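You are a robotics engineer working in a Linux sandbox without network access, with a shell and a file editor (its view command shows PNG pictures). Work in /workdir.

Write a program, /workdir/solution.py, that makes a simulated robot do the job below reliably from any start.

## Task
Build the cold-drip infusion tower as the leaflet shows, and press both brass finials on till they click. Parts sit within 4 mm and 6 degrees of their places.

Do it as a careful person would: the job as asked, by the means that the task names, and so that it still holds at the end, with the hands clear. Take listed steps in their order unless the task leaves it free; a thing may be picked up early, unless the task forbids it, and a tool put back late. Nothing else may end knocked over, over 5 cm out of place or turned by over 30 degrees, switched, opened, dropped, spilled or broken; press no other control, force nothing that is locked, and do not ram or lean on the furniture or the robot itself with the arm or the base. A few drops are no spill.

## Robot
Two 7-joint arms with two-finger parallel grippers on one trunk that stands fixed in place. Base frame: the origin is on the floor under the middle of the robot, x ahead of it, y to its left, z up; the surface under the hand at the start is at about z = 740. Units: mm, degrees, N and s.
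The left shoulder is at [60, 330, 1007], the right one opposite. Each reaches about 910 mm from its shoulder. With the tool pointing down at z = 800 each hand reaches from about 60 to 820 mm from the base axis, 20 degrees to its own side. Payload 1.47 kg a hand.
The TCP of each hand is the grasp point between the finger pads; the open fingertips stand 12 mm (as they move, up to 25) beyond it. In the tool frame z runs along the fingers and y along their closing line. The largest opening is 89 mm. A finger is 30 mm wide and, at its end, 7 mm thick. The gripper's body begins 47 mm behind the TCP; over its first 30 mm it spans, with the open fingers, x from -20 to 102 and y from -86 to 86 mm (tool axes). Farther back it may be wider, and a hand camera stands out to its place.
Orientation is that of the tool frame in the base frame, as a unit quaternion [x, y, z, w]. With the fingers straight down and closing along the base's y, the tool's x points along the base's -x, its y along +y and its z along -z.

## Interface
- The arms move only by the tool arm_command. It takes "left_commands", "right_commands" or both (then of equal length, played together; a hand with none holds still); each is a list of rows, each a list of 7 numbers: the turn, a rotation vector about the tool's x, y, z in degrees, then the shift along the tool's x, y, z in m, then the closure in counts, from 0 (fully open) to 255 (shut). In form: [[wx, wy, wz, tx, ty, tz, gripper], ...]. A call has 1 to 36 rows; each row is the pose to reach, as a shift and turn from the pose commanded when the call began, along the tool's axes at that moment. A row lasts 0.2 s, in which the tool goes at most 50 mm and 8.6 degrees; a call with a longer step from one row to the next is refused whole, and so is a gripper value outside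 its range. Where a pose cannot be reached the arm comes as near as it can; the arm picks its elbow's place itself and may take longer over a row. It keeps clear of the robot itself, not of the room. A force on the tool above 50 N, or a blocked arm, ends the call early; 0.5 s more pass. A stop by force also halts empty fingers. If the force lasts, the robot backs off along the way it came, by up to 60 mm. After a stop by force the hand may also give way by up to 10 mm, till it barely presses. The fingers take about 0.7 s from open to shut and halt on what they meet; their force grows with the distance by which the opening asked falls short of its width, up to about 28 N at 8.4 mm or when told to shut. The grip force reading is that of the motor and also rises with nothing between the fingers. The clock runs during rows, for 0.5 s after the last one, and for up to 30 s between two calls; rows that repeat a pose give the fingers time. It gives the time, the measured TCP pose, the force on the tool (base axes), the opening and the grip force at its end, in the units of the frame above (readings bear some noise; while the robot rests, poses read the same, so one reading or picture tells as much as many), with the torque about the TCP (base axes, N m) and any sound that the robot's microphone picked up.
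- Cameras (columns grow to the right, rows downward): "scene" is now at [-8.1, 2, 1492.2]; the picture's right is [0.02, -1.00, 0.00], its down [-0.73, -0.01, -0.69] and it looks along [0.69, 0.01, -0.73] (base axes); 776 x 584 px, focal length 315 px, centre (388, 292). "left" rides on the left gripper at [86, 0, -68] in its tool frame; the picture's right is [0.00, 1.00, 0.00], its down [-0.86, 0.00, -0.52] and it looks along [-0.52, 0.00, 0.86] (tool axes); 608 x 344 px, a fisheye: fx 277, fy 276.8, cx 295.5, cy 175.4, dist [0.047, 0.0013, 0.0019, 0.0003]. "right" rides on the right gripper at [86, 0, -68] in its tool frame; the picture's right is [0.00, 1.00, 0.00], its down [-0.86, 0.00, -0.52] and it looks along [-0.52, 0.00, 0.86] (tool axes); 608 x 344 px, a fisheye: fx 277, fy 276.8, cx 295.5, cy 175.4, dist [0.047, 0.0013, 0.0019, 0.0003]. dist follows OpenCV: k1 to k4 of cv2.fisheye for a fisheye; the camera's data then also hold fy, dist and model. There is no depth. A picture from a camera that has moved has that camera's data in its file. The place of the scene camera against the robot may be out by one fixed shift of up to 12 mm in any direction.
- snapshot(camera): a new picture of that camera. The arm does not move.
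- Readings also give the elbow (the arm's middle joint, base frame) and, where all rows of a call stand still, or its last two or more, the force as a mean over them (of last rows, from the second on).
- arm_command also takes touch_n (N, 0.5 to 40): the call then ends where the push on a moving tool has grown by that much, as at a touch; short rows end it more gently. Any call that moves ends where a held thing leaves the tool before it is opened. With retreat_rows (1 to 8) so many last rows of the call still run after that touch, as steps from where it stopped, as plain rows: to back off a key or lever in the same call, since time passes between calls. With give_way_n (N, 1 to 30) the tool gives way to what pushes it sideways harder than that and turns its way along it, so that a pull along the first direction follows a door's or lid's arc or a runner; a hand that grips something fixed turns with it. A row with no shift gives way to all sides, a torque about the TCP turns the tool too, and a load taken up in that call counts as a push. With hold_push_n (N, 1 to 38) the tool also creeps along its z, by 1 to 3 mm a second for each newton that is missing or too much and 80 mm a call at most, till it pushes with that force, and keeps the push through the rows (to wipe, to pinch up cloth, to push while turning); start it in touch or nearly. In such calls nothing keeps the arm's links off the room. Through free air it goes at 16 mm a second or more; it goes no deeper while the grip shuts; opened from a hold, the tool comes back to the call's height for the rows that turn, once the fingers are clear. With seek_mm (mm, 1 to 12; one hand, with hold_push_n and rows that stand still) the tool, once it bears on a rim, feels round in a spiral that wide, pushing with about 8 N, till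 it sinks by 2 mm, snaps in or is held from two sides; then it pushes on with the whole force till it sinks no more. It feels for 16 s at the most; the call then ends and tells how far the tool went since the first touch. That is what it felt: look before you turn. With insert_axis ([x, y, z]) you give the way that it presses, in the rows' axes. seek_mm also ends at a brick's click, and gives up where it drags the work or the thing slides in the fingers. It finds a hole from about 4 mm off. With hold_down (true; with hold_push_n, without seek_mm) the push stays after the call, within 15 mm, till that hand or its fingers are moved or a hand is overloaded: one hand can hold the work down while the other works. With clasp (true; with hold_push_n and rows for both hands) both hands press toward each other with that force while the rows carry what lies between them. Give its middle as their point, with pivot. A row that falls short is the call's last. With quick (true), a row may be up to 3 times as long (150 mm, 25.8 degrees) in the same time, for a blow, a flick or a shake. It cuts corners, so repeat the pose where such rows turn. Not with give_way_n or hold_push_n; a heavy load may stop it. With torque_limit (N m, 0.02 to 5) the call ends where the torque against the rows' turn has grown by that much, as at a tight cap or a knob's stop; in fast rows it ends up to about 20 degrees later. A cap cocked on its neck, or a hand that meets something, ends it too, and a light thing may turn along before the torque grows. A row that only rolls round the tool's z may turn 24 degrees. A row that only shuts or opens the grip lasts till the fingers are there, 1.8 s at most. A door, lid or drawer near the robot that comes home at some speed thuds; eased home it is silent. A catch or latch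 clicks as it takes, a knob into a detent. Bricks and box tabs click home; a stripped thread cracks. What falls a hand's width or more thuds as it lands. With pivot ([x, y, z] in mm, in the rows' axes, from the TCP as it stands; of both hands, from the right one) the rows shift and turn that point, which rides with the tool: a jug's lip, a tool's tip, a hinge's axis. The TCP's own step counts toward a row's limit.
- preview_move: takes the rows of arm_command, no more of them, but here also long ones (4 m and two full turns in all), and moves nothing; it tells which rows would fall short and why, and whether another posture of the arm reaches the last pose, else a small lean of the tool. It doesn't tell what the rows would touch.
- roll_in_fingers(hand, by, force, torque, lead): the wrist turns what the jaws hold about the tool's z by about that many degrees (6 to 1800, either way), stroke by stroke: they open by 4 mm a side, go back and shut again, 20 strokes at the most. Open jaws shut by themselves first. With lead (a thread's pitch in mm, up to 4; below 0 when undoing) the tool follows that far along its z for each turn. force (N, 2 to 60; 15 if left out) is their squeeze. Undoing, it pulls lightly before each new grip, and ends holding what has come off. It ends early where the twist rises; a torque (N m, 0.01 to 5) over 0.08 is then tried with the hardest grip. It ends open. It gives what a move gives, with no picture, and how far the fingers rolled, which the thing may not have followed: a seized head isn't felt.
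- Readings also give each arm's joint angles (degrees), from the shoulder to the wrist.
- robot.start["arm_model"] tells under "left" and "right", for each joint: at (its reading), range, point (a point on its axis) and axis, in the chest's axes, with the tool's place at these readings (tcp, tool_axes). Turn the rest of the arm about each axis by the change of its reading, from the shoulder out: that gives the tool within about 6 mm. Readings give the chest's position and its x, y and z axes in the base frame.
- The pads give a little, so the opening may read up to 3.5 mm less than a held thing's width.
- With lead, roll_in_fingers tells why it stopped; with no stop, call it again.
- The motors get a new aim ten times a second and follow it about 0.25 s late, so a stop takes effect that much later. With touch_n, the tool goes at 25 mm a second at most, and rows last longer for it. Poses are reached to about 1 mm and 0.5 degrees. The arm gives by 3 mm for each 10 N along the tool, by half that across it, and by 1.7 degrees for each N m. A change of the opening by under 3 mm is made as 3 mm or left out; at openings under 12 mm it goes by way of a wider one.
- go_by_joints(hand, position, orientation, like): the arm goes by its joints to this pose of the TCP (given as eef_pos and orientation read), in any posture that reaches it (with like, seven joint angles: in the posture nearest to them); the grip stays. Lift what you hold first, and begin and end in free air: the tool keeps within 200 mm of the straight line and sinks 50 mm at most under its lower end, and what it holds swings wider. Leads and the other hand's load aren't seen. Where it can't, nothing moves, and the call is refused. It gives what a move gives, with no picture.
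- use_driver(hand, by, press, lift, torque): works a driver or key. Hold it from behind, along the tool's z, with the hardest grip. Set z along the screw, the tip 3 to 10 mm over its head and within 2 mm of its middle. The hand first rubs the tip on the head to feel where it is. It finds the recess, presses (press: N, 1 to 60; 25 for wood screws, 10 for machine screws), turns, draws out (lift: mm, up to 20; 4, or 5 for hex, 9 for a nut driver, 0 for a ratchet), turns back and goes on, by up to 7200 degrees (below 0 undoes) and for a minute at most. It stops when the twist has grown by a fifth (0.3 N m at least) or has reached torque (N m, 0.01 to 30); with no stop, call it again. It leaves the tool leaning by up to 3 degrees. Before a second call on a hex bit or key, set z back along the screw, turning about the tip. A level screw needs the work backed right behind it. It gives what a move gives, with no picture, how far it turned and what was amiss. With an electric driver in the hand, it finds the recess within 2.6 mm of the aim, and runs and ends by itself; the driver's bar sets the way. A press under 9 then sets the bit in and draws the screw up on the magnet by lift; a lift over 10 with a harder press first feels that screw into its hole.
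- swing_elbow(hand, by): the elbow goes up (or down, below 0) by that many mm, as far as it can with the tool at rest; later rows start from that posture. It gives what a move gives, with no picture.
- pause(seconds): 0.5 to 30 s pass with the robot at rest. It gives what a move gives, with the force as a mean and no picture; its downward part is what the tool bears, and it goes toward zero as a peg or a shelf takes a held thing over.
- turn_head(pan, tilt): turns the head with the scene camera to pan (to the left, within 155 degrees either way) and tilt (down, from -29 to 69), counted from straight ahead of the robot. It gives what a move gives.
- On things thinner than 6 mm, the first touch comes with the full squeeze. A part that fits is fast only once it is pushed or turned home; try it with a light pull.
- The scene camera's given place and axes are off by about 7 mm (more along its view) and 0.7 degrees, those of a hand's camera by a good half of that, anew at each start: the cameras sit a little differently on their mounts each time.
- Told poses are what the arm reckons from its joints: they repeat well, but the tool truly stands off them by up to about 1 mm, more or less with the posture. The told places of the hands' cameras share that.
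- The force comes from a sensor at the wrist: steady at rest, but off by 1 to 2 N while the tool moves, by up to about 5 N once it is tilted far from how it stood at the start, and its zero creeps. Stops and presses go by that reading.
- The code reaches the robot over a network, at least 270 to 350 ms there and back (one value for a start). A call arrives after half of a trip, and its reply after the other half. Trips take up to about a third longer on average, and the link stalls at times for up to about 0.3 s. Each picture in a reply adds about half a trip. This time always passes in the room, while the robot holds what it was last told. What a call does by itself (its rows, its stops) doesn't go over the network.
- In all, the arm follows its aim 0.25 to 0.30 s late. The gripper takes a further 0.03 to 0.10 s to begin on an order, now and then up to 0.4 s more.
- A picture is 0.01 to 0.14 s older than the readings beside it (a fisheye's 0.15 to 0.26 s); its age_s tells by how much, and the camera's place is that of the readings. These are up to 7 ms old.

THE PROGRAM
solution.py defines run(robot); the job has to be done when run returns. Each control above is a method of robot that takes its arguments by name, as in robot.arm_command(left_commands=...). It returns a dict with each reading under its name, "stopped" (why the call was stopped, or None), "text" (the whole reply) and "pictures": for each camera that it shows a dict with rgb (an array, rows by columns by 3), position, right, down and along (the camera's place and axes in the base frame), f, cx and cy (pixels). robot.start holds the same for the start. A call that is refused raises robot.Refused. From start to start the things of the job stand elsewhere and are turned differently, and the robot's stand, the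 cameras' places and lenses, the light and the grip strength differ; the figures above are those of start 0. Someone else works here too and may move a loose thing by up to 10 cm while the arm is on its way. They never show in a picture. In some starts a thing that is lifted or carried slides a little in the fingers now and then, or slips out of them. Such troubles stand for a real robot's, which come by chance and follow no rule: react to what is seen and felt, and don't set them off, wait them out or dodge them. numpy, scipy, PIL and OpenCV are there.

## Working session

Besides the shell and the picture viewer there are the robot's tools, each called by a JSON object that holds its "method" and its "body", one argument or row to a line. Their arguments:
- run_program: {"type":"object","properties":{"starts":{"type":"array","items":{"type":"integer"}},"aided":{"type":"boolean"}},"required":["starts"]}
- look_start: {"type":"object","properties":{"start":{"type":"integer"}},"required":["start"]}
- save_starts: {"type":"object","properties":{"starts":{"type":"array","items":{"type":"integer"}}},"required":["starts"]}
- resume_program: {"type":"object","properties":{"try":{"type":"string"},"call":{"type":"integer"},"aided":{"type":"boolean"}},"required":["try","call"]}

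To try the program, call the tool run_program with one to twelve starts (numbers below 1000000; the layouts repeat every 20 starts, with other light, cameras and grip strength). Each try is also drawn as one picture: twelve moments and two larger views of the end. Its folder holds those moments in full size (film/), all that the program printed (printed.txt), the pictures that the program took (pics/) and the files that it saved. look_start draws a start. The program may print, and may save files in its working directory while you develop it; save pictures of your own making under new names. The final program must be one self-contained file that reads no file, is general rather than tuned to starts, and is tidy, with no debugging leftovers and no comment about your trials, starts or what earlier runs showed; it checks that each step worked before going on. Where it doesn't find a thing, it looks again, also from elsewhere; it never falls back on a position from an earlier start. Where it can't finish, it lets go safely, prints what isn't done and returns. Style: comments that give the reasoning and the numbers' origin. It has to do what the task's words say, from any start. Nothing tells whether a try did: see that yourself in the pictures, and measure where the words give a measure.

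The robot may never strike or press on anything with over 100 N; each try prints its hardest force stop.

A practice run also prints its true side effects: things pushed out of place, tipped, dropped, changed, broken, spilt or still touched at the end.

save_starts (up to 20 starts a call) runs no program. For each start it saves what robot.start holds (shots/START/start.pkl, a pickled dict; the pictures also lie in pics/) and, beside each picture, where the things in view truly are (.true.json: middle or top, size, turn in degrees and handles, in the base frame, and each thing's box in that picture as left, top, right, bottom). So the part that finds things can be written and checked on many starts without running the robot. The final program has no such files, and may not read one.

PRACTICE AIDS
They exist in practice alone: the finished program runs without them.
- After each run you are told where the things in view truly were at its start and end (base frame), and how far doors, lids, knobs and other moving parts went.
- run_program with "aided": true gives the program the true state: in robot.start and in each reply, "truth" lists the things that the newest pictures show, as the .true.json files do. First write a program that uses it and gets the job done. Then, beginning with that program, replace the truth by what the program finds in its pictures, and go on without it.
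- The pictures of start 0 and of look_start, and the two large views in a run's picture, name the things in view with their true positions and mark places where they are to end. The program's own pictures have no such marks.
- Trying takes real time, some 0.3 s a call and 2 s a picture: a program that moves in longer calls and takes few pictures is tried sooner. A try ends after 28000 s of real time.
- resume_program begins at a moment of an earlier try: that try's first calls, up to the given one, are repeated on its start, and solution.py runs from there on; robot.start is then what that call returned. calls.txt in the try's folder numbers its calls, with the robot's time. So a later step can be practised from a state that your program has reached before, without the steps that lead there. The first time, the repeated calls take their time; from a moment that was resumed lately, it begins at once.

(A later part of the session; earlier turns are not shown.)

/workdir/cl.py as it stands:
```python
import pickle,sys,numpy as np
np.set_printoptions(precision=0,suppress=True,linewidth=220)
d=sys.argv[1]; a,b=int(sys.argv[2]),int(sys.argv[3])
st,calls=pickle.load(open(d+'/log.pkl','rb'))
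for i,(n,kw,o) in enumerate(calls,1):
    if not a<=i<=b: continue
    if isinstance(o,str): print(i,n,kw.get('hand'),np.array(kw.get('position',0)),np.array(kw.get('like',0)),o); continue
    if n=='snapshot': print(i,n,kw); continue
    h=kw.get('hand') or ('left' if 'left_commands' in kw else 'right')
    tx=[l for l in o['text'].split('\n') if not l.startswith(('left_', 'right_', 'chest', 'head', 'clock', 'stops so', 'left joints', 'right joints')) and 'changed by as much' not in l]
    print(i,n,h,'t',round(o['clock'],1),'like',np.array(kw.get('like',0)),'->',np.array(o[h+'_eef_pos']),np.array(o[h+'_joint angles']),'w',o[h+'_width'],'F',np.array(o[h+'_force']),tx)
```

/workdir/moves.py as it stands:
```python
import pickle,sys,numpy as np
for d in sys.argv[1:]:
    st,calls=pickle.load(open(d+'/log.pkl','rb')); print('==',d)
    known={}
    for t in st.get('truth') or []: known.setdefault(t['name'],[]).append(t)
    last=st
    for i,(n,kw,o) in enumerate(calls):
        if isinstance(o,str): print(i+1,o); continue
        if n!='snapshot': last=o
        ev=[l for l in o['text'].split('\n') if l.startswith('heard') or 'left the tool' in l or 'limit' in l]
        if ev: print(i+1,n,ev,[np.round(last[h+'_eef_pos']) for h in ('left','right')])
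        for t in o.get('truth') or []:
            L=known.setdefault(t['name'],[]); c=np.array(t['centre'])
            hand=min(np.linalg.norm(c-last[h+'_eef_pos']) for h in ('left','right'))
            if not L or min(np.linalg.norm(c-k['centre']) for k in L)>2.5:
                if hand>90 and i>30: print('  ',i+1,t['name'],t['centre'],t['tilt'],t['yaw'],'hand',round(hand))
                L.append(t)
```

{"method": "run_program", "body": {
  "starts": [200,203,205,206,207,210,212,213,215,216,217,218],
  "aided": true
}}

```text
start 200: the program ran to its end; ended at 656 s after 325 calls; force stops 0; side effects: none; picture: runs/031_start200/film.png
truly, at the start (base frame, mm): tower base middle [564.0, -40.0, 753.0], turned -88.0 degrees; long post middle [679.0, 235.0, 832.0], turned -83.0 degrees; short post middle [690.0, 136.0, 801.0], turned -83.0 degrees; ring shelf middle [425.0, 235.0, 746.0], turned -80.0 degrees; long post middle [684.0, 186.0, 832.0], turned -83.0 degrees; short post middle [696.0, 86.0, 801.0], turned -83.0 degrees; ring shelf middle [568.0, 363.0, 746.0], turned -77.0 degrees; infusion chamber middle [685.0, -231.0, 808.0], turned -91.0 degrees; steel filter middle [581.0, -188.0, 783.0], turned -160.0 degrees; drip reservoir middle [706.0, -7.0, 784.0], turned -15.0 degrees; wooden lid middle [560.0, -276.0, 753.0], turned 81.0 degrees; catch flask middle [453.0, -246.0, 773.0], turned -146.0 degrees; brass finial middle [406.0, -27.0, 751.0], turned -162.0 degrees; brass finial middle [559.0, 135.0, 751.0], turned 170.0 degrees; post holder middle [687.0, 161.0, 753.0], turned -83.0 degrees
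truly, at the end (base frame, mm): tower base middle [564.0, -40.0, 753.0], turned -88.0 degrees; long post middle [566.0, -104.0, 832.0], turned -112.0 degrees; short post middle [565.0, -104.0, 947.0], turned -33.0 degrees; ring shelf middle [564.0, -40.0, 894.0], turned -89.0 degrees; long post middle [562.0, 24.0, 832.0], turned -51.0 degrees; short post middle [562.0, 23.0, 947.0], turned -37.0 degrees; ring shelf middle [563.0, -40.0, 978.0], turned -89.0 degrees; infusion chamber middle [563.0, -40.0, 876.0], turned -71.0 degrees; steel filter middle [563.0, -40.0, 889.0], turned -170.0 degrees; drip reservoir middle [563.0, -39.0, 981.0], turned 31.0 degrees; wooden lid middle [563.0, -39.0, 1032.0], turned 111.0 degrees; catch flask middle [563.0, -40.0, 790.0], turned -115.0 degrees; brass finial middle [562.0, 23.0, 1001.0], turned 46.0 degrees; brass finial middle [565.0, -104.0, 1001.0], turned 102.0 degrees
Trouble: the wooden lid does not seem to sit in its place.
The tower is built.
calls 325 cpu 93

start 203: the program ran to its end; ended at 653 s after 319 calls; force stops 0; side effects: none; picture: runs/031_start203/film.png
truly, at the start (base frame, mm): tower base middle [557.0, 48.0, 753.0], turned 179.0 degrees; long post middle [688.0, 309.0, 832.0], turned -98.0 degrees; short post middle [674.0, 210.0, 801.0], turned -98.0 degrees; ring shelf middle [429.0, 329.0, 746.0], turned -93.0 degrees; long post middle [681.0, 259.0, 832.0], turned -98.0 degrees; short post middle [666.0, 160.0, 801.0], turned -98.0 degrees; ring shelf middle [621.0, 447.0, 746.0], turned -55.0 degrees; infusion chamber middle [608.0, -133.0, 808.0], turned -86.0 degrees; steel filter middle [701.0, 66.0, 783.0], turned 77.0 degrees; drip reservoir middle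 [855.0, -89.0, 784.0], turned -127.0 degrees; wooden lid middle [417.0, -221.0, 753.0], turned 116.0 degrees; catch flask middle [482.0, -119.0, 773.0], turned 161.0 degrees; brass finial middle [401.0, 102.0, 751.0], turned -77.0 degrees; brass finial middle [395.0, -64.0, 751.0], turned -10.0 degrees; post holder middle [677.0, 235.0, 753.0], turned -98.0 degrees; glassware holder middle [611.0, -177.0, 757.0], turned -86.0 degrees
truly, at the end (base frame, mm): tower base middle [557.0, 48.0, 753.0], turned 179.0 degrees; long post middle [621.0, 47.0, 832.0], turned 170.0 degrees; short post middle [493.0, 49.0, 947.0], turned -114.0 degrees; ring shelf middle [557.0, 48.0, 978.0], turned 179.0 degrees; long post middle [493.0, 49.0, 832.0], turned -114.0 degrees; short post middle [621.0, 47.0, 947.0], turned -53.0 degrees; ring shelf middle [557.0, 48.0, 894.0], turned 179.0 degrees; infusion chamber middle [557.0, 48.0, 876.0], turned -87.0 degrees; steel filter middle [557.0, 48.0, 889.0], turned 16.0 degrees; drip reservoir middle [557.0, 49.0, 981.0], turned -83.0 degrees; wooden lid middle [556.0, 49.0, 1032.0], turned 145.0 degrees; catch flask middle [556.0, 48.0, 790.0], turned -155.0 degrees; brass finial middle [493.0, 49.0, 1001.0], turned 149.0 degrees; brass finial middle [621.0, 47.0, 1001.0], turned -17.0 degrees
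Trouble: the drip reservoir does not seem to sit in its place.
The tower is built.
calls 319 cpu 96

start 205: the program ran to its end; ended at 654 s after 304 calls; force stops 0; side effects: none; picture: runs/031_start205/film.png
truly, at the start (base frame, mm): tower base middle [484.0, -26.0, 753.0], turned -91.0 degrees; long post middle [554.0, 266.0, 832.0], turned -101.0 degrees; short post middle [536.0, 168.0, 801.0], turned -101.0 degrees; ring shelf middle [382.0, 268.0, 746.0], turned 116.0 degrees; long post middle [545.0, 217.0, 832.0], turned -101.0 degrees; short post middle [527.0, 119.0, 801.0], turned -101.0 degrees; ring shelf middle [334.0, 10.0, 746.0], turned 85.0 degrees; infusion chamber middle [554.0, -203.0, 808.0], turned -77.0 degrees; steel filter middle [347.0, -139.0, 783.0], turned -41.0 degrees; drip reservoir middle [342.0, -252.0, 784.0], turned -107.0 degrees; wooden lid middle [384.0, -371.0, 753.0], turned -11.0 degrees; catch flask middle [550.0, -435.0, 773.0], turned -158.0 degrees; brass finial middle [462.0, -191.0, 751.0], turned 124.0 degrees; brass finial middle [588.0, -102.0, 751.0], turned -28.0 degrees; glassware holder middle [564.0, -246.0, 757.0], turned -77.0 degrees; post holder middle [540.0, 192.0, 753.0], turned -101.0 degrees
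truly, at the end (base frame, mm): tower base middle [484.0, -26.0, 753.0], turned -91.0 degrees; long post middle [485.0, 38.0, 832.0], turned 168.0 degrees; short post middle [483.0, -90.0, 947.0], turned -131.0 degrees; ring shelf middle [484.0, -25.0, 978.0], turned 89.0 degrees; long post middle [483.0, -90.0, 832.0], turned -132.0 degrees; short post middle [485.0, 38.0, 947.0], turned -117.0 degrees; ring shelf middle [484.0, -26.0, 894.0], turned 89.0 degrees; infusion chamber middle [483.0, -26.0, 876.0], turned -62.0 degrees; steel filter middle [483.0, -26.0, 889.0], turned -27.0 degrees; drip reservoir middle [484.0, -25.0, 981.0], turned -78.0 degrees; wooden lid middle [484.0, -26.0, 1032.0], turned 48.0 degrees; catch flask middle [484.0, -25.0, 790.0], turned -144.0 degrees; brass finial middle [483.0, -90.0, 1001.0], turned -136.0 degrees; brass finial middle [485.0, 38.0, 1001.0], turned 74.0 degrees
The tower is built.
calls 304 cpu 103

start 206: the program ran to its end; ended at 598 s after 282 calls; force stops 0; side effects: none; picture: runs/031_start206/film.png
truly, at the start (base frame, mm): tower base middle [594.0, 10.0, 753.0], turned -92.0 degrees; long post middle [748.0, 384.0, 832.0], turned -90.0 degrees; short post middle [748.0, 284.0, 801.0], turned -90.0 degrees; ring shelf middle [483.0, 368.0, 746.0], turned 117.0 degrees; long post middle [748.0, 334.0, 832.0], turned -90.0 degrees; short post middle [748.0, 234.0, 801.0], turned -90.0 degrees; ring shelf middle [660.0, 276.0, 746.0], turned 89.0 degrees; infusion chamber middle [695.0, -197.0, 808.0], turned -80.0 degrees; steel filter middle [538.0, 185.0, 783.0], turned -160.0 degrees; drip reservoir middle [769.0, 76.0, 784.0], turned -50.0 degrees; wooden lid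 middle [485.0, -307.0, 753.0], turned 42.0 degrees; catch flask middle [507.0, -182.0, 773.0], turned 178.0 degrees; brass finial middle [461.0, -99.0, 751.0], turned 97.0 degrees; brass finial middle [608.0, -134.0, 751.0], turned 46.0 degrees; glassware holder middle [702.0, -241.0, 757.0], turned -80.0 degrees
truly, at the end (base frame, mm): tower base middle [594.0, 10.0, 753.0], turned -92.0 degrees; long post middle [592.0, -54.0, 832.0], turned -137.0 degrees; short post middle [597.0, 73.0, 947.0], turned -47.0 degrees; ring shelf middle [595.0, 10.0, 894.0], turned 88.0 degrees; long post middle [597.0, 74.0, 832.0], turned -47.0 degrees; short post middle [592.0, -54.0, 947.0], turned -122.0 degrees; ring shelf middle [594.0, 10.0, 978.0], turned -92.0 degrees; infusion chamber middle [595.0, 11.0, 876.0], turned -68.0 degrees; steel filter middle [595.0, 12.0, 889.0], turned -161.0 degrees; drip reservoir middle [595.0, 10.0, 981.0], turned -22.0 degrees; wooden lid middle [595.0, 11.0, 1032.0], turned -6.0 degrees; catch flask middle [594.0, 10.0, 790.0], turned 160.0 degrees; brass finial middle [592.0, -54.0, 1001.0], turned 134.0 degrees; brass finial middle [597.0, 73.0, 1001.0], turned 52.0 degrees
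The tower is built.
calls 282 cpu 81

start 207: the program ran to its end; ended at 674 s after 327 calls; force stops 0; side effects: none; picture: runs/031_start207/film.png
truly, at the start (base frame, mm): tower base middle [688.0, -40.0, 753.0], turned -5.0 degrees; long post middle [763.0, 233.0, 832.0], turned -102.0 degrees; short post middle [743.0, 135.0, 801.0], turned -102.0 degrees; ring shelf middle [549.0, 130.0, 746.0], turned 95.0 degrees; long post middle [753.0, 184.0, 832.0], turned -102.0 degrees; short post middle [733.0, 86.0, 801.0], turned -102.0 degrees; ring shelf middle [573.0, 356.0, 746.0], turned 70.0 degrees; infusion chamber middle [701.0, -298.0, 808.0], turned -96.0 degrees; steel filter middle [462.0, -11.0, 783.0], turned 2.0 degrees; drip reservoir middle [807.0, -402.0, 785.0], turned -69.0 degrees; wooden lid middle [533.0, -374.0, 753.0], turned 62.0 degrees; catch flask middle [533.0, -268.0, 773.0], turned 159.0 degrees; brass finial middle [686.0, -179.0, 751.0], turned -100.0 degrees; brass finial middle [476.0, -134.0, 751.0], turned -90.0 degrees; glassware holder middle [696.0, -343.0, 757.0], turned -96.0 degrees; anise extract bottle middle [508.0, -550.0, 784.0], turned -96.0 degrees
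truly, at the end (base frame, mm): tower base middle [688.0, -40.0, 753.0], turned -5.0 degrees; long post middle [752.0, -46.0, 832.0], turned -122.0 degrees; short post middle [625.0, -35.0, 947.0], turned -61.0 degrees; ring shelf middle [688.0, -41.0, 894.0], turned -5.0 degrees; long post middle [625.0, -35.0, 832.0], turned -61.0 degrees; short post middle [752.0, -46.0, 947.0], turned -92.0 degrees; ring shelf middle [688.0, -41.0, 978.0], turned -5.0 degrees; infusion chamber middle [689.0, -42.0, 876.0], turned -72.0 degrees; steel filter middle [689.0, -42.0, 889.0], turned -3.0 degrees; drip reservoir middle [688.0, -41.0, 981.0], turned -43.0 degrees; wooden lid middle [688.0, -41.0, 1032.0], turned 33.0 degrees; catch flask middle [688.0, -40.0, 790.0], turned 154.0 degrees; brass finial middle [625.0, -35.0, 1001.0], turned -7.0 degrees
Trouble: the ring shelf has slipped out of the fingers.
The tower is built.
calls 327 cpu 93

start 210: the program ran to its end; ended at 661 s after 300 calls; force stops 0; side effects: none; picture: runs/031_start210/film.png
truly, at the start (base frame, mm): tower base middle [439.0, 17.0, 753.0], turned -85.0 degrees; long post middle [551.0, 360.0, 832.0], turned -85.0 degrees; short post middle [561.0, 261.0, 801.0], turned -85.0 degrees; ring shelf middle [267.0, 330.0, 746.0], turned 115.0 degrees; long post middle [556.0, 311.0, 832.0], turned -85.0 degrees; short post middle [565.0, 211.0, 801.0], turned -85.0 degrees; ring shelf middle [434.0, 430.0, 746.0], turned -111.0 degrees; infusion chamber middle [518.0, -140.0, 808.0], turned -90.0 degrees; steel filter middle [543.0, -347.0, 783.0], turned -101.0 degrees; drip reservoir middle [668.0, -264.0, 785.0], turned 16.0 degrees; wooden lid middle [337.0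, -214.0, 753.0], turned -93.0 degrees; catch flask middle [299.0, 65.0, 773.0], turned 85.0 degrees; brass finial middle [473.0, 200.0, 751.0], turned -22.0 degrees; brass finial middle [552.0, -2.0, 751.0], turned -87.0 degrees; glassware holder middle [518.0, -185.0, 757.0], turned -90.0 degrees; infusion tower leaflet middle [764.0, 38.0, 873.0], turned -94.0 degrees
truly, at the end (base frame, mm): tower base middle [439.0, 17.0, 753.0], turned -85.0 degrees; long post middle [445.0, -47.0, 833.0], turned -125.0 degrees; short post middle [445.0, -47.0, 947.0], turned -151.0 degrees; ring shelf middle [440.0, 17.0, 978.0], turned -85.0 degrees; long post middle [434.0, 80.0, 833.0], turned -49.0 degrees; short post middle [434.0, 80.0, 948.0], turned -35.0 degrees; ring shelf middle [440.0, 17.0, 894.0], turned 95.0 degrees; infusion chamber middle [440.0, 16.0, 876.0], turned -85.0 degrees; steel filter middle [440.0, 15.0, 889.0], turned -36.0 degrees; drip reservoir middle [439.0, 16.0, 981.0], turned 51.0 degrees; wooden lid middle [440.0, 16.0, 1033.0], turned -74.0 degrees; catch flask middle [440.0, 17.0, 790.0], turned 45.0 degrees; brass finial middle [434.0, 80.0, 1001.0], turned -40.0 degrees; brass finial middle [445.0, -47.0, 1001.0], turned 130.0 degrees
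The tower is built.
calls 300 cpu 111

start 212: the program ran to its end; ended at 712 s after 323 calls; force stops 0; side effects: none; picture: runs/031_start212/film.png
truly, at the start (base frame, mm): tower base middle [403.0, -29.0, 753.0], turned -88.0 degrees; long post middle [534.0, 321.0, 832.0], turned -101.0 degrees; short post middle [514.0, 223.0, 801.0], turned -101.0 degrees; ring shelf middle [290.0, 192.0, 746.0], turned -101.0 degrees; long post middle [524.0, 272.0, 832.0], turned -101.0 degrees; short post middle [505.0, 174.0, 801.0], turned -101.0 degrees; ring shelf middle [413.0, 187.0, 746.0], turned -90.0 degrees; infusion chamber middle [481.0, -249.0, 808.0], turned -84.0 degrees; steel filter middle [273.0, -157.0, 783.0], turned 11.0 degrees; drip reservoir middle [277.0, -384.0, 785.0], turned 107.0 degrees; wooden lid middle [297.0, -251.0, 753.0], turned -109.0 degrees; catch flask middle [261.0, 40.0, 773.0], turned -137.0 degrees; brass finial middle [360.0, -170.0, 751.0], turned 143.0 degrees; brass finial middle [506.0, -30.0, 751.0], turned -143.0 degrees; post holder middle [519.0, 248.0, 753.0], turned -101.0 degrees; glassware holder middle [486.0, -293.0, 757.0], turned -84.0 degrees
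truly, at the end (base frame, mm): tower base middle [403.0, -29.0, 753.0], turned -88.0 degrees; long post middle [401.0, 35.0, 832.0], turned 156.0 degrees; short post middle [406.0, -93.0, 947.0], turned -144.0 degrees; ring shelf middle [403.0, -30.0, 894.0], turned -88.0 degrees; long post middle [405.0, -93.0, 832.0], turned -159.0 degrees; short post middle [401.0, 35.0, 947.0], turned -114.0 degrees; ring shelf middle [404.0, -29.0, 978.0], turned -88.0 degrees; infusion chamber middle [403.0, -29.0, 876.0], turned -68.0 degrees; steel filter middle [404.0, -29.0, 889.0], turned 58.0 degrees; drip reservoir middle [404.0, -29.0, 981.0], turned -174.0 degrees; wooden lid middle [404.0, -28.0, 1032.0], turned -77.0 degrees; catch flask middle [403.0, -29.0, 790.0], turned -165.0 degrees; brass finial middle [401.0, 35.0, 1001.0], turned -56.0 degrees; brass finial middle [406.0, -93.0, 1001.0], turned 78.0 degrees
The tower is built.
calls 323 cpu 113

start 213: the program ran to its end; ended at 701 s after 319 calls; force stops 0; side effects: none; picture: runs/031_start213/film.png
truly, at the start (base frame, mm): tower base middle [618.0, 10.0, 753.0], turned -90.0 degrees; long post middle [748.0, 381.0, 832.0], turned -83.0 degrees; short post middle [760.0, 282.0, 801.0], turned -83.0 degrees; ring shelf middle [474.0, 225.0, 746.0], turned -112.0 degrees; long post middle [754.0, 332.0, 832.0], turned -83.0 degrees; short post middle [766.0, 232.0, 801.0], turned -83.0 degrees; ring shelf middle [625.0, 260.0, 746.0], turned 70.0 degrees; infusion chamber middle [728.0, -221.0, 808.0], turned -78.0 degrees; steel filter middle [581.0, -140.0, 783.0], turned -84.0 degrees; drip reservoir middle [760.0, 14.0, 784.0], turned 63.0 degrees; wooden lid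 middle [485.0, -347.0, 753.0], turned 155.0 degrees; catch flask middle [477.0, -240.0, 773.0], turned 53.0 degrees; brass finial middle [513.0, -106.0, 751.0], turned -130.0 degrees; brass finial middle [713.0, -102.0, 751.0], turned 59.0 degrees; post holder middle [757.0, 307.0, 753.0], turned -83.0 degrees; glassware holder middle [737.0, -265.0, 757.0], turned -78.0 degrees
truly, at the end (base frame, mm): tower base middle [618.0, 10.0, 753.0], turned -90.0 degrees; long post middle [618.0, -54.0, 832.0], turned -127.0 degrees; short post middle [618.0, -54.0, 947.0], turned -113.0 degrees; ring shelf middle [619.0, 10.0, 894.0], turned -90.0 degrees; long post middle [618.0, 74.0, 832.0], turned -53.0 degrees; short post middle [618.0, 74.0, 947.0], turned -53.0 degrees; ring shelf middle [618.0, 11.0, 978.0], turned 90.0 degrees; infusion chamber middle [619.0, 11.0, 876.0], turned -63.0 degrees; steel filter middle [618.0, 11.0, 889.0], turned -70.0 degrees; drip reservoir middle [617.0, 11.0, 981.0], turned 138.0 degrees; wooden lid middle [617.0, 10.0, 1032.0], turned -176.0 degrees; catch flask middle [618.0, 10.0, 790.0], turned 83.0 degrees; brass finial middle [618.0, 74.0, 1001.0], turned 61.0 degrees; brass finial middle [618.0, -54.0, 1001.0], turned -164.0 degrees
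The tower is built.
calls 319 cpu 164

start 215: the program ran to its end; ended at 599 s after 285 calls; force stops 0; side effects: none; picture: runs/031_start215/film.png
truly, at the start (base frame, mm): tower base middle [582.0, -52.0, 753.0], turned 86.0 degrees; long post middle [582.0, 335.0, 832.0], turned -89.0 degrees; short post middle [584.0, 235.0, 801.0], turned -89.0 degrees; ring shelf middle [343.0, 150.0, 746.0], turned -102.0 degrees; long post middle [583.0, 285.0, 832.0], turned -89.0 degrees; short post middle [585.0, 185.0, 801.0], turned -89.0 degrees; ring shelf middle [478.0, 188.0, 746.0], turned -105.0 degrees; infusion chamber middle [574.0, -284.0, 808.0], turned -95.0 degrees; steel filter middle [323.0, -136.0, 783.0], turned -120.0 degrees; drip reservoir middle [563.0, -482.0, 769.0], turned -4.0 degrees; wooden lid middle [347.0, -416.0, 753.0], turned -115.0 degrees; catch flask middle [392.0, -269.0, 773.0], turned -119.0 degrees; brass finial middle [393.0, -104.0, 751.0], turned -172.0 degrees; brass finial middle [443.0, -191.0, 751.0], turned -175.0 degrees; glassware holder middle [570.0, -329.0, 757.0], turned -95.0 degrees; post holder middle [584.0, 260.0, 753.0], turned -89.0 degrees
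truly, at the end (base frame, mm): tower base middle [582.0, -52.0, 753.0], turned 86.0 degrees; long post middle [578.0, -116.0, 832.0], turned -138.0 degrees; short post middle [578.0, -116.0, 947.0], turned -123.0 degrees; ring shelf middle [582.0, -52.0, 894.0], turned -94.0 degrees; long post middle [587.0, 12.0, 832.0], turned -48.0 degrees; short post middle [587.0, 12.0, 947.0], turned -48.0 degrees; ring shelf middle [582.0, -52.0, 978.0], turned -94.0 degrees; infusion chamber middle [583.0, -52.0, 876.0], turned -70.0 degrees; steel filter middle [583.0, -52.0, 889.0], turned -95.0 degrees; drip reservoir middle [582.0, -51.0, 981.0], turned 71.0 degrees; wooden lid middle [582.0, -52.0, 1032.0], turned 62.0 degrees; catch flask middle [583.0, -52.0, 790.0], turned -93.0 degrees; brass finial middle [587.0, 12.0, 1001.0], turned 41.0 degrees; brass finial middle [578.0, -116.0, 1001.0], turned -155.0 degrees
The tower is built.
calls 285 cpu 93

start 216: the program ran to its end; ended at 677 s after 318 calls; force stops 0; side effects: none; picture: runs/031_start216/film.png
truly, at the start (base frame, mm): tower base middle [373.0, -41.0, 753.0], turned 178.0 degrees; long post middle [598.0, 257.0, 832.0], turned -95.0 degrees; short post middle [590.0, 158.0, 801.0], turned -95.0 degrees; ring shelf middle [317.0, 209.0, 746.0], turned -44.0 degrees; long post middle [594.0, 208.0, 832.0], turned -95.0 degrees; short post middle [585.0, 108.0, 801.0], turned -95.0 degrees; ring shelf middle [475.0, 343.0, 746.0], turned -82.0 degrees; infusion chamber middle [583.0, -278.0, 808.0], turned -95.0 degrees; steel filter middle [568.0, -6.0, 783.0], turned 100.0 degrees; drip reservoir middle [560.0, -97.0, 784.0], turned 3.0 degrees; wooden lid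 middle [428.0, -370.0, 753.0], turned -52.0 degrees; catch flask middle [369.0, -257.0, 773.0], turned 147.0 degrees; brass finial middle [406.0, 62.0, 751.0], turned 11.0 degrees; brass finial middle [640.0, -120.0, 751.0], turned -57.0 degrees; glassware holder middle [579.0, -323.0, 757.0], turned -95.0 degrees; post holder middle [592.0, 183.0, 753.0], turned -95.0 degrees
truly, at the end (base frame, mm): tower base middle [373.0, -41.0, 753.0], turned 178.0 degrees; long post middle [437.0, -44.0, 833.0], turned -126.0 degrees; short post middle [436.0, -44.0, 947.0], turned -52.0 degrees; ring shelf middle [373.0, -41.0, 978.0], turned -2.0 degrees; long post middle [309.0, -39.0, 833.0], turned -81.0 degrees; short post middle [309.0, -39.0, 947.0], turned -82.0 degrees; ring shelf middle [373.0, -41.0, 894.0], turned 178.0 degrees; infusion chamber middle [373.0, -41.0, 876.0], turned -51.0 degrees; steel filter middle [373.0, -40.0, 889.0], turned 83.0 degrees; drip reservoir middle [373.0, -41.0, 981.0], turned 15.0 degrees; wooden lid middle [373.0, -41.0, 1032.0], turned 5.0 degrees; catch flask middle [373.0, -42.0, 790.0], turned 114.0 degrees; brass finial middle [436.0, -44.0, 1001.0], turned -137.0 degrees; brass finial middle [309.0, -39.0, 1001.0], turned -19.0 degrees
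The tower is built.
calls 318 cpu 169

start 217: the program ran to its end; ended at 640 s after 310 calls; force stops 0; side effects: none; picture: runs/031_start217/film.png
truly, at the start (base frame, mm): tower base middle [688.0, -56.0, 753.0], turned -56.0 degrees; long post middle [760.0, 251.0, 832.0], turned -96.0 degrees; short post middle [750.0, 151.0, 801.0], turned -96.0 degrees; ring shelf middle [445.0, 207.0, 746.0], turned -90.0 degrees; long post middle [755.0, 201.0, 832.0], turned -96.0 degrees; short post middle [745.0, 102.0, 801.0], turned -96.0 degrees; ring shelf middle [607.0, 168.0, 746.0], turned 42.0 degrees; infusion chamber middle [735.0, -277.0, 808.0], turned -83.0 degrees; steel filter middle [458.0, 32.0, 783.0], turned -51.0 degrees; drip reservoir middle [517.0, -68.0, 785.0], turned -115.0 degrees; wooden lid middle [558.0, -431.0, 753.0], turned -72.0 degrees; catch flask middle [527.0, -311.0, 773.0], turned -135.0 degrees; brass finial middle [445.0, 95.0, 751.0], turned -38.0 degrees; brass finial middle [456.0, -309.0, 751.0], turned 176.0 degrees; glassware holder middle [741.0, -322.0, 757.0], turned -83.0 degrees
truly, at the end (base frame, mm): tower base middle [688.0, -56.0, 753.0], turned -56.0 degrees; long post middle [724.0, -110.0, 832.0], turned -151.0 degrees; short post middle [653.0, -3.0, 947.0], turned -61.0 degrees; ring shelf middle [688.0, -56.0, 978.0], turned -56.0 degrees; long post middle [652.0, -3.0, 832.0], turned -46.0 degrees; short post middle [724.0, -110.0, 947.0], turned -122.0 degrees; ring shelf middle [688.0, -56.0, 894.0], turned -56.0 degrees; infusion chamber middle [689.0, -57.0, 876.0], turned -79.0 degrees; steel filter middle [689.0, -58.0, 889.0], turned -63.0 degrees; drip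 reservoir middle [688.0, -56.0, 981.0], turned -96.0 degrees; wooden lid middle [688.0, -57.0, 1032.0], turned -98.0 degrees; catch flask middle [689.0, -56.0, 790.0], turned -101.0 degrees; brass finial middle [724.0, -110.0, 1001.0], turned 168.0 degrees; brass finial middle [653.0, -3.0, 1001.0], turned 49.0 degrees
The tower is built.
calls 310 cpu 96

start 218: the program ran to its end; ended at 925 s after 385 calls; force stops 0; side effects: none; picture: runs/031_start218/film.png
truly, at the start (base frame, mm): tower base middle [562.0, -112.0, 753.0], turned 175.0 degrees; long post middle [707.0, 305.0, 832.0], turned -90.0 degrees; short post middle [708.0, 205.0, 801.0], turned -90.0 degrees; ring shelf middle [476.0, 112.0, 746.0], turned -30.0 degrees; long post middle [708.0, 255.0, 832.0], turned -90.0 degrees; short post middle [708.0, 155.0, 801.0], turned -90.0 degrees; ring shelf middle [600.0, 320.0, 746.0], turned 77.0 degrees; infusion chamber middle [685.0, -239.0, 808.0], turned -92.0 degrees; steel filter middle [708.0, 49.0, 783.0], turned -75.0 degrees; drip reservoir middle [615.0, -413.0, 784.0], turned 170.0 degrees; wooden lid middle [566.0, -263.0, 753.0], turned 119.0 degrees; catch flask middle [440.0, -425.0, 773.0], turned -13.0 degrees; brass finial middle [478.0, -237.0, 751.0], turned -33.0 degrees; brass finial middle [703.0, -146.0, 751.0], turned 55.0 degrees; anise extract bottle middle [458.0, -550.0, 784.0], turned -96.0 degrees; peach concentrate bottle middle [548.0, -550.0, 784.0], turned -87.0 degrees
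truly, at the end (base frame, mm): tower base middle [562.0, -112.0, 753.0], turned 175.0 degrees; long post middle [626.0, -118.0, 832.0], turned -136.0 degrees; short post middle [626.0, -118.0, 947.0], turned -96.0 degrees; ring shelf middle [563.0, -112.0, 894.0], turned -5.0 degrees; long post middle [499.0, -107.0, 832.0], turned -66.0 degrees; short post middle [499.0, -107.0, 947.0], turned -65.0 degrees; ring shelf middle [562.0, -113.0, 978.0], turned -5.0 degrees; infusion chamber middle [563.0, -112.0, 876.0], turned -82.0 degrees; steel filter middle [563.0, -112.0, 889.0], turned -95.0 degrees; drip reservoir middle [615.0, -413.0, 784.0], turned 170.0 degrees; wooden lid middle [566.0, -263.0, 753.0], turned 119.0 degrees; catch flask middle [563.0, -113.0, 790.0], turned -5.0 degrees; brass finial middle [499.0, -107.0, 1001.0], turned 39.0 degrees; brass finial middle [722.0, -83.0, 751.0], turned 151.0 degrees
Trouble: no grasp brings the finial to its place.
Trouble: no grasp brings the finial to its place.
Trouble: no grasp brings the finial to its place.
Trouble: the finial is not where it was seen.
Trouble: no grasp brings the finial to its place.
Trouble: no finial is to be seen.
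Not done: finial, drip reservoir, wooden lid.
calls 385 cpu 431
```

```bash
cd /workdir; python3 moves.py runs/031_start218; grep -n -e ^PICK -e SPOT -e put -e Trouble -e "survey finial" -e "   look" runs/031_start218/dev.txt | cut -c1-170; ls runs/031_start218/*.pkl | tr '\n' ' '
```

```text
== runs/031_start218
   49 brass finial [724.0, -93.0, 752.0] 97 114.0 hand 94
   50 brass finial [722.0, -83.0, 751.0] 89 151.0 hand 99
   166 long post [630.0, -124.0, 833.0] 6 -138.0 hand 167
   166 ring shelf [570.0, -121.0, 895.0] 2 -8.0 hand 118
   166 long post [503.0, -109.0, 833.0] 4 -66.0 hand 206
   166 short post [507.0, -114.0, 949.0] 2 -68.0 hand 128
   166 infusion chamber [571.0, -119.0, 877.0] 2 -85.0 hand 134
   166 steel filter [571.0, -121.0, 890.0] 2 -97.0 hand 122
   167 ring shelf [564.0, -115.0, 894.0] 1 -7.0 hand 120
   167 infusion chamber [564.0, -114.0, 876.0] 1 -83.0 hand 136
224 arm_command ['heard: snap'] [array([ 177.,  332., 1223.]), array([ 499., -106., 1042.])]
   321 raspberry concentrate bottle [458.0, -640.0, 784.0] 0 -83.0 hand 153
9:  survey finial [0.49, 0.48, 0.46] [(64, False), (24, True)] err[-0.   0.1  0.5] lean 88.6/89
10:  survey finial [0.46, 0.45, 0.36] [(64, False), (24, True)] err[0.  1.3 0.3] lean 89.4/89
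15:PICK catch flask right 83.0 [345   0] [-24.  -2.  10. 144.   1.  38.   1.] call 30
16:   look 0.59 moved [-0.3  1.   0. ] False err[-0.5  1.3 -0.1] lean 1.3/0
27:SPOT inf 156.89477680586023 [[   0.8    0.6    0. ]
29:PICK finial right 137.0 [ -0. 105.] [ 12.  40.  10.  87. -27.  47.  72.] call 46
30:   look 0.6 moved [18.6 63.4 -0.5] False err[-0.5  0.5  0. ] lean 88.2/89
31:PICK long post left 38.0 [285   0] [  0.  39.  10.  66.  -6.  75. -65.] call 50
33:   look 0.79 moved [-0.1  0.3 -0. ] False err[-0.  -0.4  0.5] lean 0.1/0
46:PICK long post left 41.0 [ 0 10] [-6. 26. 10. 89. -6. 56.  6.] call 68
48:   look 0.8 moved [-0.9 -0.1  0. ] False err[ 0.3 -0.7  0.5] lean 0.2/0
61:PICK ring shelf right 46.0 [210   0] [39. 36. 10. 92. -7. 52. 52.] call 85
62:   look 0.73 moved [ 0.1  1.4 -0. ] False err[ 0.3  0.7 -0. ] lean 0.0/0 dyaw -0.4
75:PICK infusion chamber right 57.0 [15  0] [ 1. 34. 10. 78. -6. 68. -3.] call 104
76:   look 0.61 moved [-0.4  0.5  0. ] False err[-0.7  1.3  0. ] lean 0.3/0
88:PICK steel filter left 116.0 [330  10] [17. 42. 10. 71. -7. 57. -3.] call 121
89:   look 0.87 moved [-0.3 -0.1 -0. ] False err[ 0.2 -0.7  0. ] lean 0.4/0
102:PICK short post left 37.0 [285   0] [  9.  46.  10.  64.  -8.  71. -56.] call 138
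103:   look 0.57 moved [ 0.3  0.4 -0. ] False err[ 0.5 -0.4  0.5] lean 0.2/0
116:PICK short post left 52.0 [345  20] [  1.  25.  10. 106.  -5.  29.  -1.] call 154
118:   look 0.7 moved [0.6 0.3 0. ] False err[ 0.9 -0.6  0.5] lean 1.1/0
144:PICK ring shelf left 116.0 [-30  15] [ -5.  19.  10. 122. -28.  33.  74.] call 178
145:   look 0.73 moved [-0.6  0.2 -0. ] False err[-0.5 -0.5 -0. ] lean 0.0/0 dyaw -0.3
162:PICK finial right 128.0 [-0. 90.] [  2.   5.  10. 137.  -2.  39. 137.] call 196
163:   look 0.79 moved [ 0.1 -0.5 -0.5] False err[ 0.1  0.8 -0.2] lean 88.7/89
184:SPOT inf inf [[   0.     0.     1. ]
186:Trouble: no grasp brings the finial to its place.
199:  survey finial [0.26, 0.26, 0.25] [] err[-0.4 -0.1  0.5] lean 88.9/89
201:SPOT inf inf [[   0.     0.     1. ]
203:Trouble: no grasp brings the finial to its place.
215:  survey finial [0.14, 0.14, 0.13] [] err[ 165.6 -414.3    0.4] lean 89.0/89 (old)
217:SPOT inf inf [[   0.     0.     1. ]
219:Trouble: no grasp brings the finial to its place.
231:  survey finial [0.29, 0.13, 0.13] [(64, False), (24, True)] err[-162.5 -394.8    5.5] lean 0.0/89 (old)
233:PICK finial right 43.0 [315   0] [-60.  -2.  10. 143.   0.  39.  -5.] call 319
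234:   look 0.07 moved [11.2  6.4  0. ] False err[-151.3 -388.4    5.5] lean 0.0/89 (old)
235:Trouble: the finial is not where it was seen.
248:  survey finial [0.13, 0.13, 0.13] [] err[-0.6  0.   0.5] lean 88.7/89
250:SPOT inf inf [[   0.     0.     1. ]
252:Trouble: no grasp brings the finial to its place.
264:  survey finial [0.07, 0.07, 0.07] [] err[ 175.7 -330.7    0.3] lean 89.0/89 (old)
266:Trouble: no finial is to be seen.
runs/031_start218/ck_0000.pkl runs/031_start218/ck_0046.pkl runs/031_start218/ck_0050.pkl runs/031_start218/ck_0068.pkl runs/031_start218/ck_0085.pkl runs/031_start218/ck_0104.pkl runs/031_start218/ck_0121.pkl runs/031_start218/ck_0138.pkl runs/031_start218/ck_0154.pkl runs/031_start218/ck_0178.pkl runs/031_start218/ck_0196.pkl runs/031_start218/ck_0213.pkl runs/031_start218/ck_0226.pkl runs/031_start218/ck_0259.pkl runs/031_start218/ck_0289.pkl runs/031_start218/ck_0322.pkl runs/031_start218/ck_0354.pkl runs/031_start218/log.pkl 
```

```bash
cd /workdir && for s in 200 203 207; do echo == $s; grep -n -B12 -A1 Trouble runs/031_start$s/dev.txt | cut -c1-200; python3 moves.py runs/031_start$s; done
```

```text
== 200
212-   look 0.62 moved [-1.5 -0.1 -0. ] False err[-2.2  0.5  0.6] lean 0.9/0
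213-   near 0.57 moved [-0.1  0.1 -0. ] err[-2.3  0.5  0.6] lean 1.9/0 False
214-   grip 18.4 [ 0.5 -0.9  0.   0.4  0.8 -0. ]
215-   held 0.61 [ 0.2 -0.8 -0.   1.3 -0.4 -0.2] before err[-1.6  0.2  0.2] lean 1.9/0 after err[-0.5  0.6  0.4] lean 1.1/0
216-PLACE 42.0 300 [22. 15. 10. 78. -3. 87.  0.] call 283
217-    route right 2 short [0.0, 0.0] ends [25.  20.9] tried 21
218-   held 0.67 [-0.1 -0.5  0.   0.2  0.5  0.7] before err[-0.6  0.4  1.5] lean 0.2/1 after err[-0.2 -0.   0.8] lean 0.5/1
219-   base 0.72 err[-2. -0. -0.] lean 0.0/0 dyaw -0.5
220-   on drip reservoir 0.68 err[-0.8  0.3  0.4] lean 0.2/0
221-   over (0, 0) [-0.2 -1.  -0.9] 
222-   down -0.5 True [-0.3  0.2  0. ] 18.4 []
223-   set wooden lid 0.72 [-0.7  0.6 -0.  -1.2  3.  -6.3] err[-3.8 -1.9 -5.7] lean 0.9/0
224:Trouble: the wooden lid does not seem to sit in its place.
225-    route left 2 short [0.0, 0.0] ends [25.  13.7] tried 25
== runs/031_start200
213 arm_command ['heard: snap'] [array([ 564.,   23., 1041.]), array([ 178., -332., 1224.])]
245 arm_command ['heard: snap'] [array([ 177.,  331., 1223.]), array([ 564., -105., 1041.])]
   270 wooden lid [557.0, -365.0, 753.0] 0 81.0 hand 92
== 203
194-   look 0.48 moved [-0.3 -0.2 -0. ] False err[ 0.2 -0.7  0.7] lean 0.0/0
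195-   near 0.46 moved [0.1 0.  0. ] err[ 0.3 -0.7  0.8] lean 0.2/0 False
196-   grip 51.2 [-0.3 -0.3 -0.  -0.1 -0.4 -0.2]
197-   held 0.6 [ 0.   0.1  0.   0.4 -0.1  0. ] before err[-0.5 -0.1  0.6] lean 0.1/0 after err[-0.5  0.1  1. ] lean 0.2/0
198-PLACE 53.0 45 [   7.   10.   10.  108.   77.   65. -112.] call 259
199-    route right 2 short [0.0, 0.0] ends [25. 21.] tried 17
200-   held 0.55 [ 0.  -0.1  0.  -0.3  0.8 -0.8] before err[-0.4  0.7  1. ] lean 0.1/0 after err[ 0.4 -0.3  1. ] lean 0.1/0
201-   base 0.65 err[ 0.1  0.8 -0. ] lean 0.0/0 dyaw -0.0
202-   on ring shelf 0.49 err[ 0.6  0.2 -1.3] lean 0.0/0 dyaw 0.1
203-   over (0, 0) [ 0.6 -0.4 -0.6] 
204-   down 0.7 True [ 0.6 -0.2  0.3] 51.2 []
205-   set drip reservoir 0.34 [ 0.4  3.7 -0.  -4.1  1.  -0.4] err[-0.6 -0.1 -0. ] lean 3.7/0
206:Trouble: the drip reservoir does not seem to sit in its place.
207-  base [np.float64(0.5431672698613162), np.float64(0.5427084762511186)] err[ 0.1 -0.6 -0. ] lean 0.0/0 dyaw 0.1
== runs/031_start203
216 arm_command ['heard: snap'] [array([ 627.,   43., 1045.]), array([ 178., -332., 1223.])]
247 arm_command ['heard: snap'] [array([ 494.,   48., 1042.]), array([ 178., -332., 1223.])]
   253 extracts sign [689.0, -445.0, 766.0] 0 -90.0 hand 342
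== 207
121-   on ring shelf 0.65 err[-0.   1.1 -0.2] lean 0.0/0 dyaw 0.3
122-   vessel infusion chamber 0.74
123-   over (0, 0) [-0.5 -0.7 -1. ] 
124-   down 0.4 True [-0.4  0.   1.3] 21.1 []
125-   set short post 0.9 [ 0.2 -0.3  0.   0.1 -0.1  0.2] err[-0.1  1.2 -0.3] lean 0.4/0
126-PICK ring shelf left 143.0 [-15  15] [ -9.  15.  10. 127. -28.  33.  79.] call 165
127-   look 0.73 moved [-0.4  0.   0. ] False err[-0.5  0.9  0. ] lean 0.0/0 dyaw -0.4
128-   near 0.67 moved [-0.   0.2  0. ] err[-0.5  1.1  0. ] lean 0.0/0 dyaw -0.2 False
129-   grip 75.1 [ 0.2 -0.3  0.3 -0.1  0.9  0.2]
130-   held 0.8 [-0.1 -0.3 -0.   0.3 -0.1 -0.3] before err[0.3 0.5 0.1] lean 0.3/0 dyaw -0.2 after err[0.4 0.7 0.5] lean 0.3/0 dyaw -0.2
131-PLACE 31.0 180 [ 26.  37.  10.  59. -10.  71.  16.] call 173
132-    route left 2 short [0.0, 0.0] ends [25. 21.] tried 9
133:Trouble: the ring shelf has slipped out of the fingers.
134-    route left 2 short [0.0, 0.0] ends [25.  13.2] tried 35
== runs/031_start207
174 go_by_joints ['heard: thud', 'stopped (left hand): the held thing left the tool; the commanded pose is now the measured one'] [array([650., 279., 994.]), array([ 176., -334., 1223.])]
   174 ring shelf [650.0, 308.0, 746.0] 0 43.0 hand 249
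257 arm_command ['heard: snap'] [array([ 177.,  332., 1224.]), array([ 633.,  -31., 1045.])]
289 arm_command ['heard: snap'] [array([ 177.,  332., 1224.]), array([ 754.,  -45., 1046.])]
   294 extracts sign [739.0, -595.0, 766.0] 0 -90.0 hand 230
```

View /workdir/runs/031_start218/film.png

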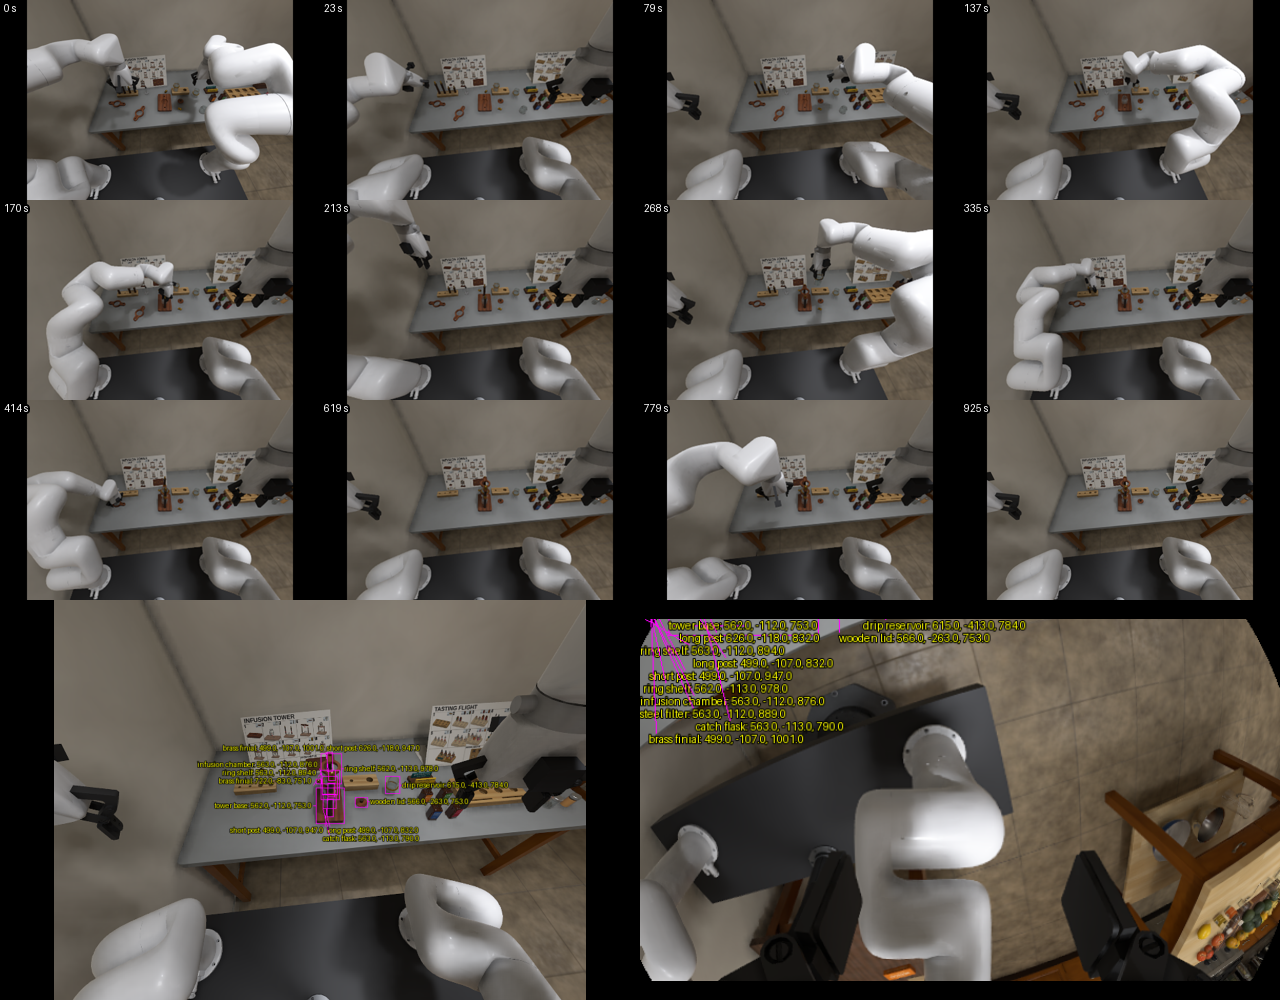

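```bash
cd /workdir && sed -n 116,143p runs/031_start218/dev.txt | cut -c1-200; python3 cl.py runs/031_start218 158 176 | cut -c1-200
```

```text
PICK short post left 52.0 [345  20] [  1.  25.  10. 106.  -5.  29.  -1.] call 154
    route left 2 short [0.0, 0.0] ends [20.9 21.1] tried 27
   look 0.7 moved [0.6 0.3 0. ] False err[ 0.9 -0.6  0.5] lean 1.1/0
   near 0.6 moved [-0.7  0.4  0. ] err[ 0.2 -0.3  0.5] lean 0.8/0 False
   grip 20.8 [-0.5  0.3  0.1  1.1  0.4 -0.2]
   held 0.4 [ 1.1 -3.   0.2 -0.6  0.4  0.4] before err[ 6.2 -2.7 16.9] lean 0.9/10 after err[ 5.1 -2.4 16.4] lean 2.3/10
PLACE 17.0 150 [ 28.  27.  10.  82.   3.  49. -16.] call 163
   held 0.41 [-0.2  0.2 -0.   0.1  0.4  0.1] before err[ 3.3 -3.8 17.1] lean 0.1/12 after err[ 3.1 -4.3 17.1] lean 0.4/12
   base 0.8 err[-0.4 -1.5 -0. ] lean 0.0/0 dyaw -0.1
   on ring shelf 0.64 err[-1.1 -1.  -0.7] lean 0.0/0 dyaw 0.2
   vessel infusion chamber 0.7
   over (0, 0) [ 1.2 -0.9  9.7] 
   down 28.4 True [ 0.9 -0.3 -1. ] 21.2 []
   held 0.35 [-0.3  1.  -0.  -0.2  0.   0.1] before err[ 2.9 -4.  15.9] lean 0.2/14 after err[ 2.9 -4.1 15.8] lean 1.1/14
   short 28.3
PLACE 17.0 165 [31. 27. 10. 83. -7. 49.  8.] call 169
   held 0.44 [-0.1  9.1  0.  -5.3 -0.5  4.6] before err[ 3.3 -3.7 16.4] lean 0.2/13 after err[ 2.8 -2.9 10.3] lean 9.2/13
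   base 0.82 err[-0.3 -1.7 -0. ] lean 0.0/0 dyaw 0.4
   on ring shelf 0.64 err[-1.1 -0.5 -1.7] lean 0.0/0 dyaw 0.0
   vessel infusion chamber 0.73
PLACE 31.0 180 [ 34.  38.  10.  61. -11.  70.  24.] call 171
   held 0.61 [-0.9  2.  -0.1 -4.5 -0.6  4.5] before err[ 4.2 -2.8  9.8] lean 0.2/4 after err[ 1.5 -1.6  4.4] lean 2.3/4
   base 0.83 err[-0.7 -1.4 -0. ] lean 0.0/0 dyaw -0.2
   on ring shelf 0.61 err[-1.  -0.3 -0.5] lean 0.0/0 dyaw -0.4
   vessel infusion chamber 0.84
   over (0, 0) [ 0.1  0.5 -1.1] 
   down 4.1 True [ 0.7 -0.2  0.7] 21.2 []
   set short post 0.65 [ 0.1  0.1  0.   1.2 -0.  -1.9] err[-1.5 -0.  -2.4] lean 0.1/0
158 snapshot {'camera': 'left'}
159 arm_command left t 367.6 like 0 -> [706. 205. 823.] [  4.  34.   8. 103.  -6.  23.  -1.] w 42.0 F [0. 0. 0.] []
160 snapshot {'camera': 'left'}
161 arm_command left t 370.3 like 0 -> [706. 205. 823.] [  3.  34.   8. 103.  -5.  23.  -2.] w 20.8 F [ 0. -0.  0.] []
162 arm_command left t 372.8 like 0 -> [707. 204. 868.] [  3.  30.   9. 102.  -4.  28.  -2.] w 21.2 F [ 0. -0.  0.] []
163 snapshot {'camera': 'left'}
164 go_by_joints left t 376.2 like [ 28.  27.  10.  82.   3.  49. -16.] -> [ 608.  -92. 1007.] [ 28.  27.  10.  82.   2.  48. -15.] w 21.2 F [ 0. -1. -0.] []
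165 snapshot {'camera': 'left'}
166 arm_command left t 379.0 like 0 -> [ 625. -117.  999.] [ 30.  34.  10.  74.   1.  50. -14.] w 21.2 F [-1.  2.  9.] []
167 arm_command left t 380.6 like 0 -> [ 625. -116.  998.] [ 30.  34.  10.  74.   1.  51. -13.] w 21.2 F [ 1. -0. -1.] []
168 snapshot {'camera': 'left'}
169 arm_command left t 384.4 like 0 -> [ 623. -117. 1006.] [ 30.  34.  10.  72.   0.  53. -13.] w 21.2 F [ 1. -0.  0.] []
170 go_by_joints left t 386.2 like [31. 27. 10. 83. -7. 49.  8.] -> [ 600.  -99. 1008.] [31. 27. 10. 83. -7. 49.  7.] w 21.2 F [ 1. -0. -0.] []
171 snapshot {'camera': 'left'}
172 go_by_joints left t 389.3 like [ 34.  38.  10.  61. -11.  70.  24.] -> [ 601. -109. 1014.] [ 35.  37.   9.  61. -11.  70.  24.] w 21.2 F [ 0. -1. -0.] []
173 snapshot {'camera': 'left'}
174 arm_command left t 392.9 like 0 -> [ 634. -121. 1000.] [ 38.  59.   8.  25. -11.  86.  20.] w 21.2 F [ 0.  0. -0.] []
175 arm_command left t 396.9 like 0 -> [ 634. -122.  985.] [40. 54. -0. 37. -3. 79. 19.] w 21.2 F [ 1. -0.  1.] []
176 arm_command left t 398.8 like 0 -> [ 633. -122.  985.] [40. 53. -0. 38. -3. 78. 19.] w 31.3 F [1. 0. 0.] []
```

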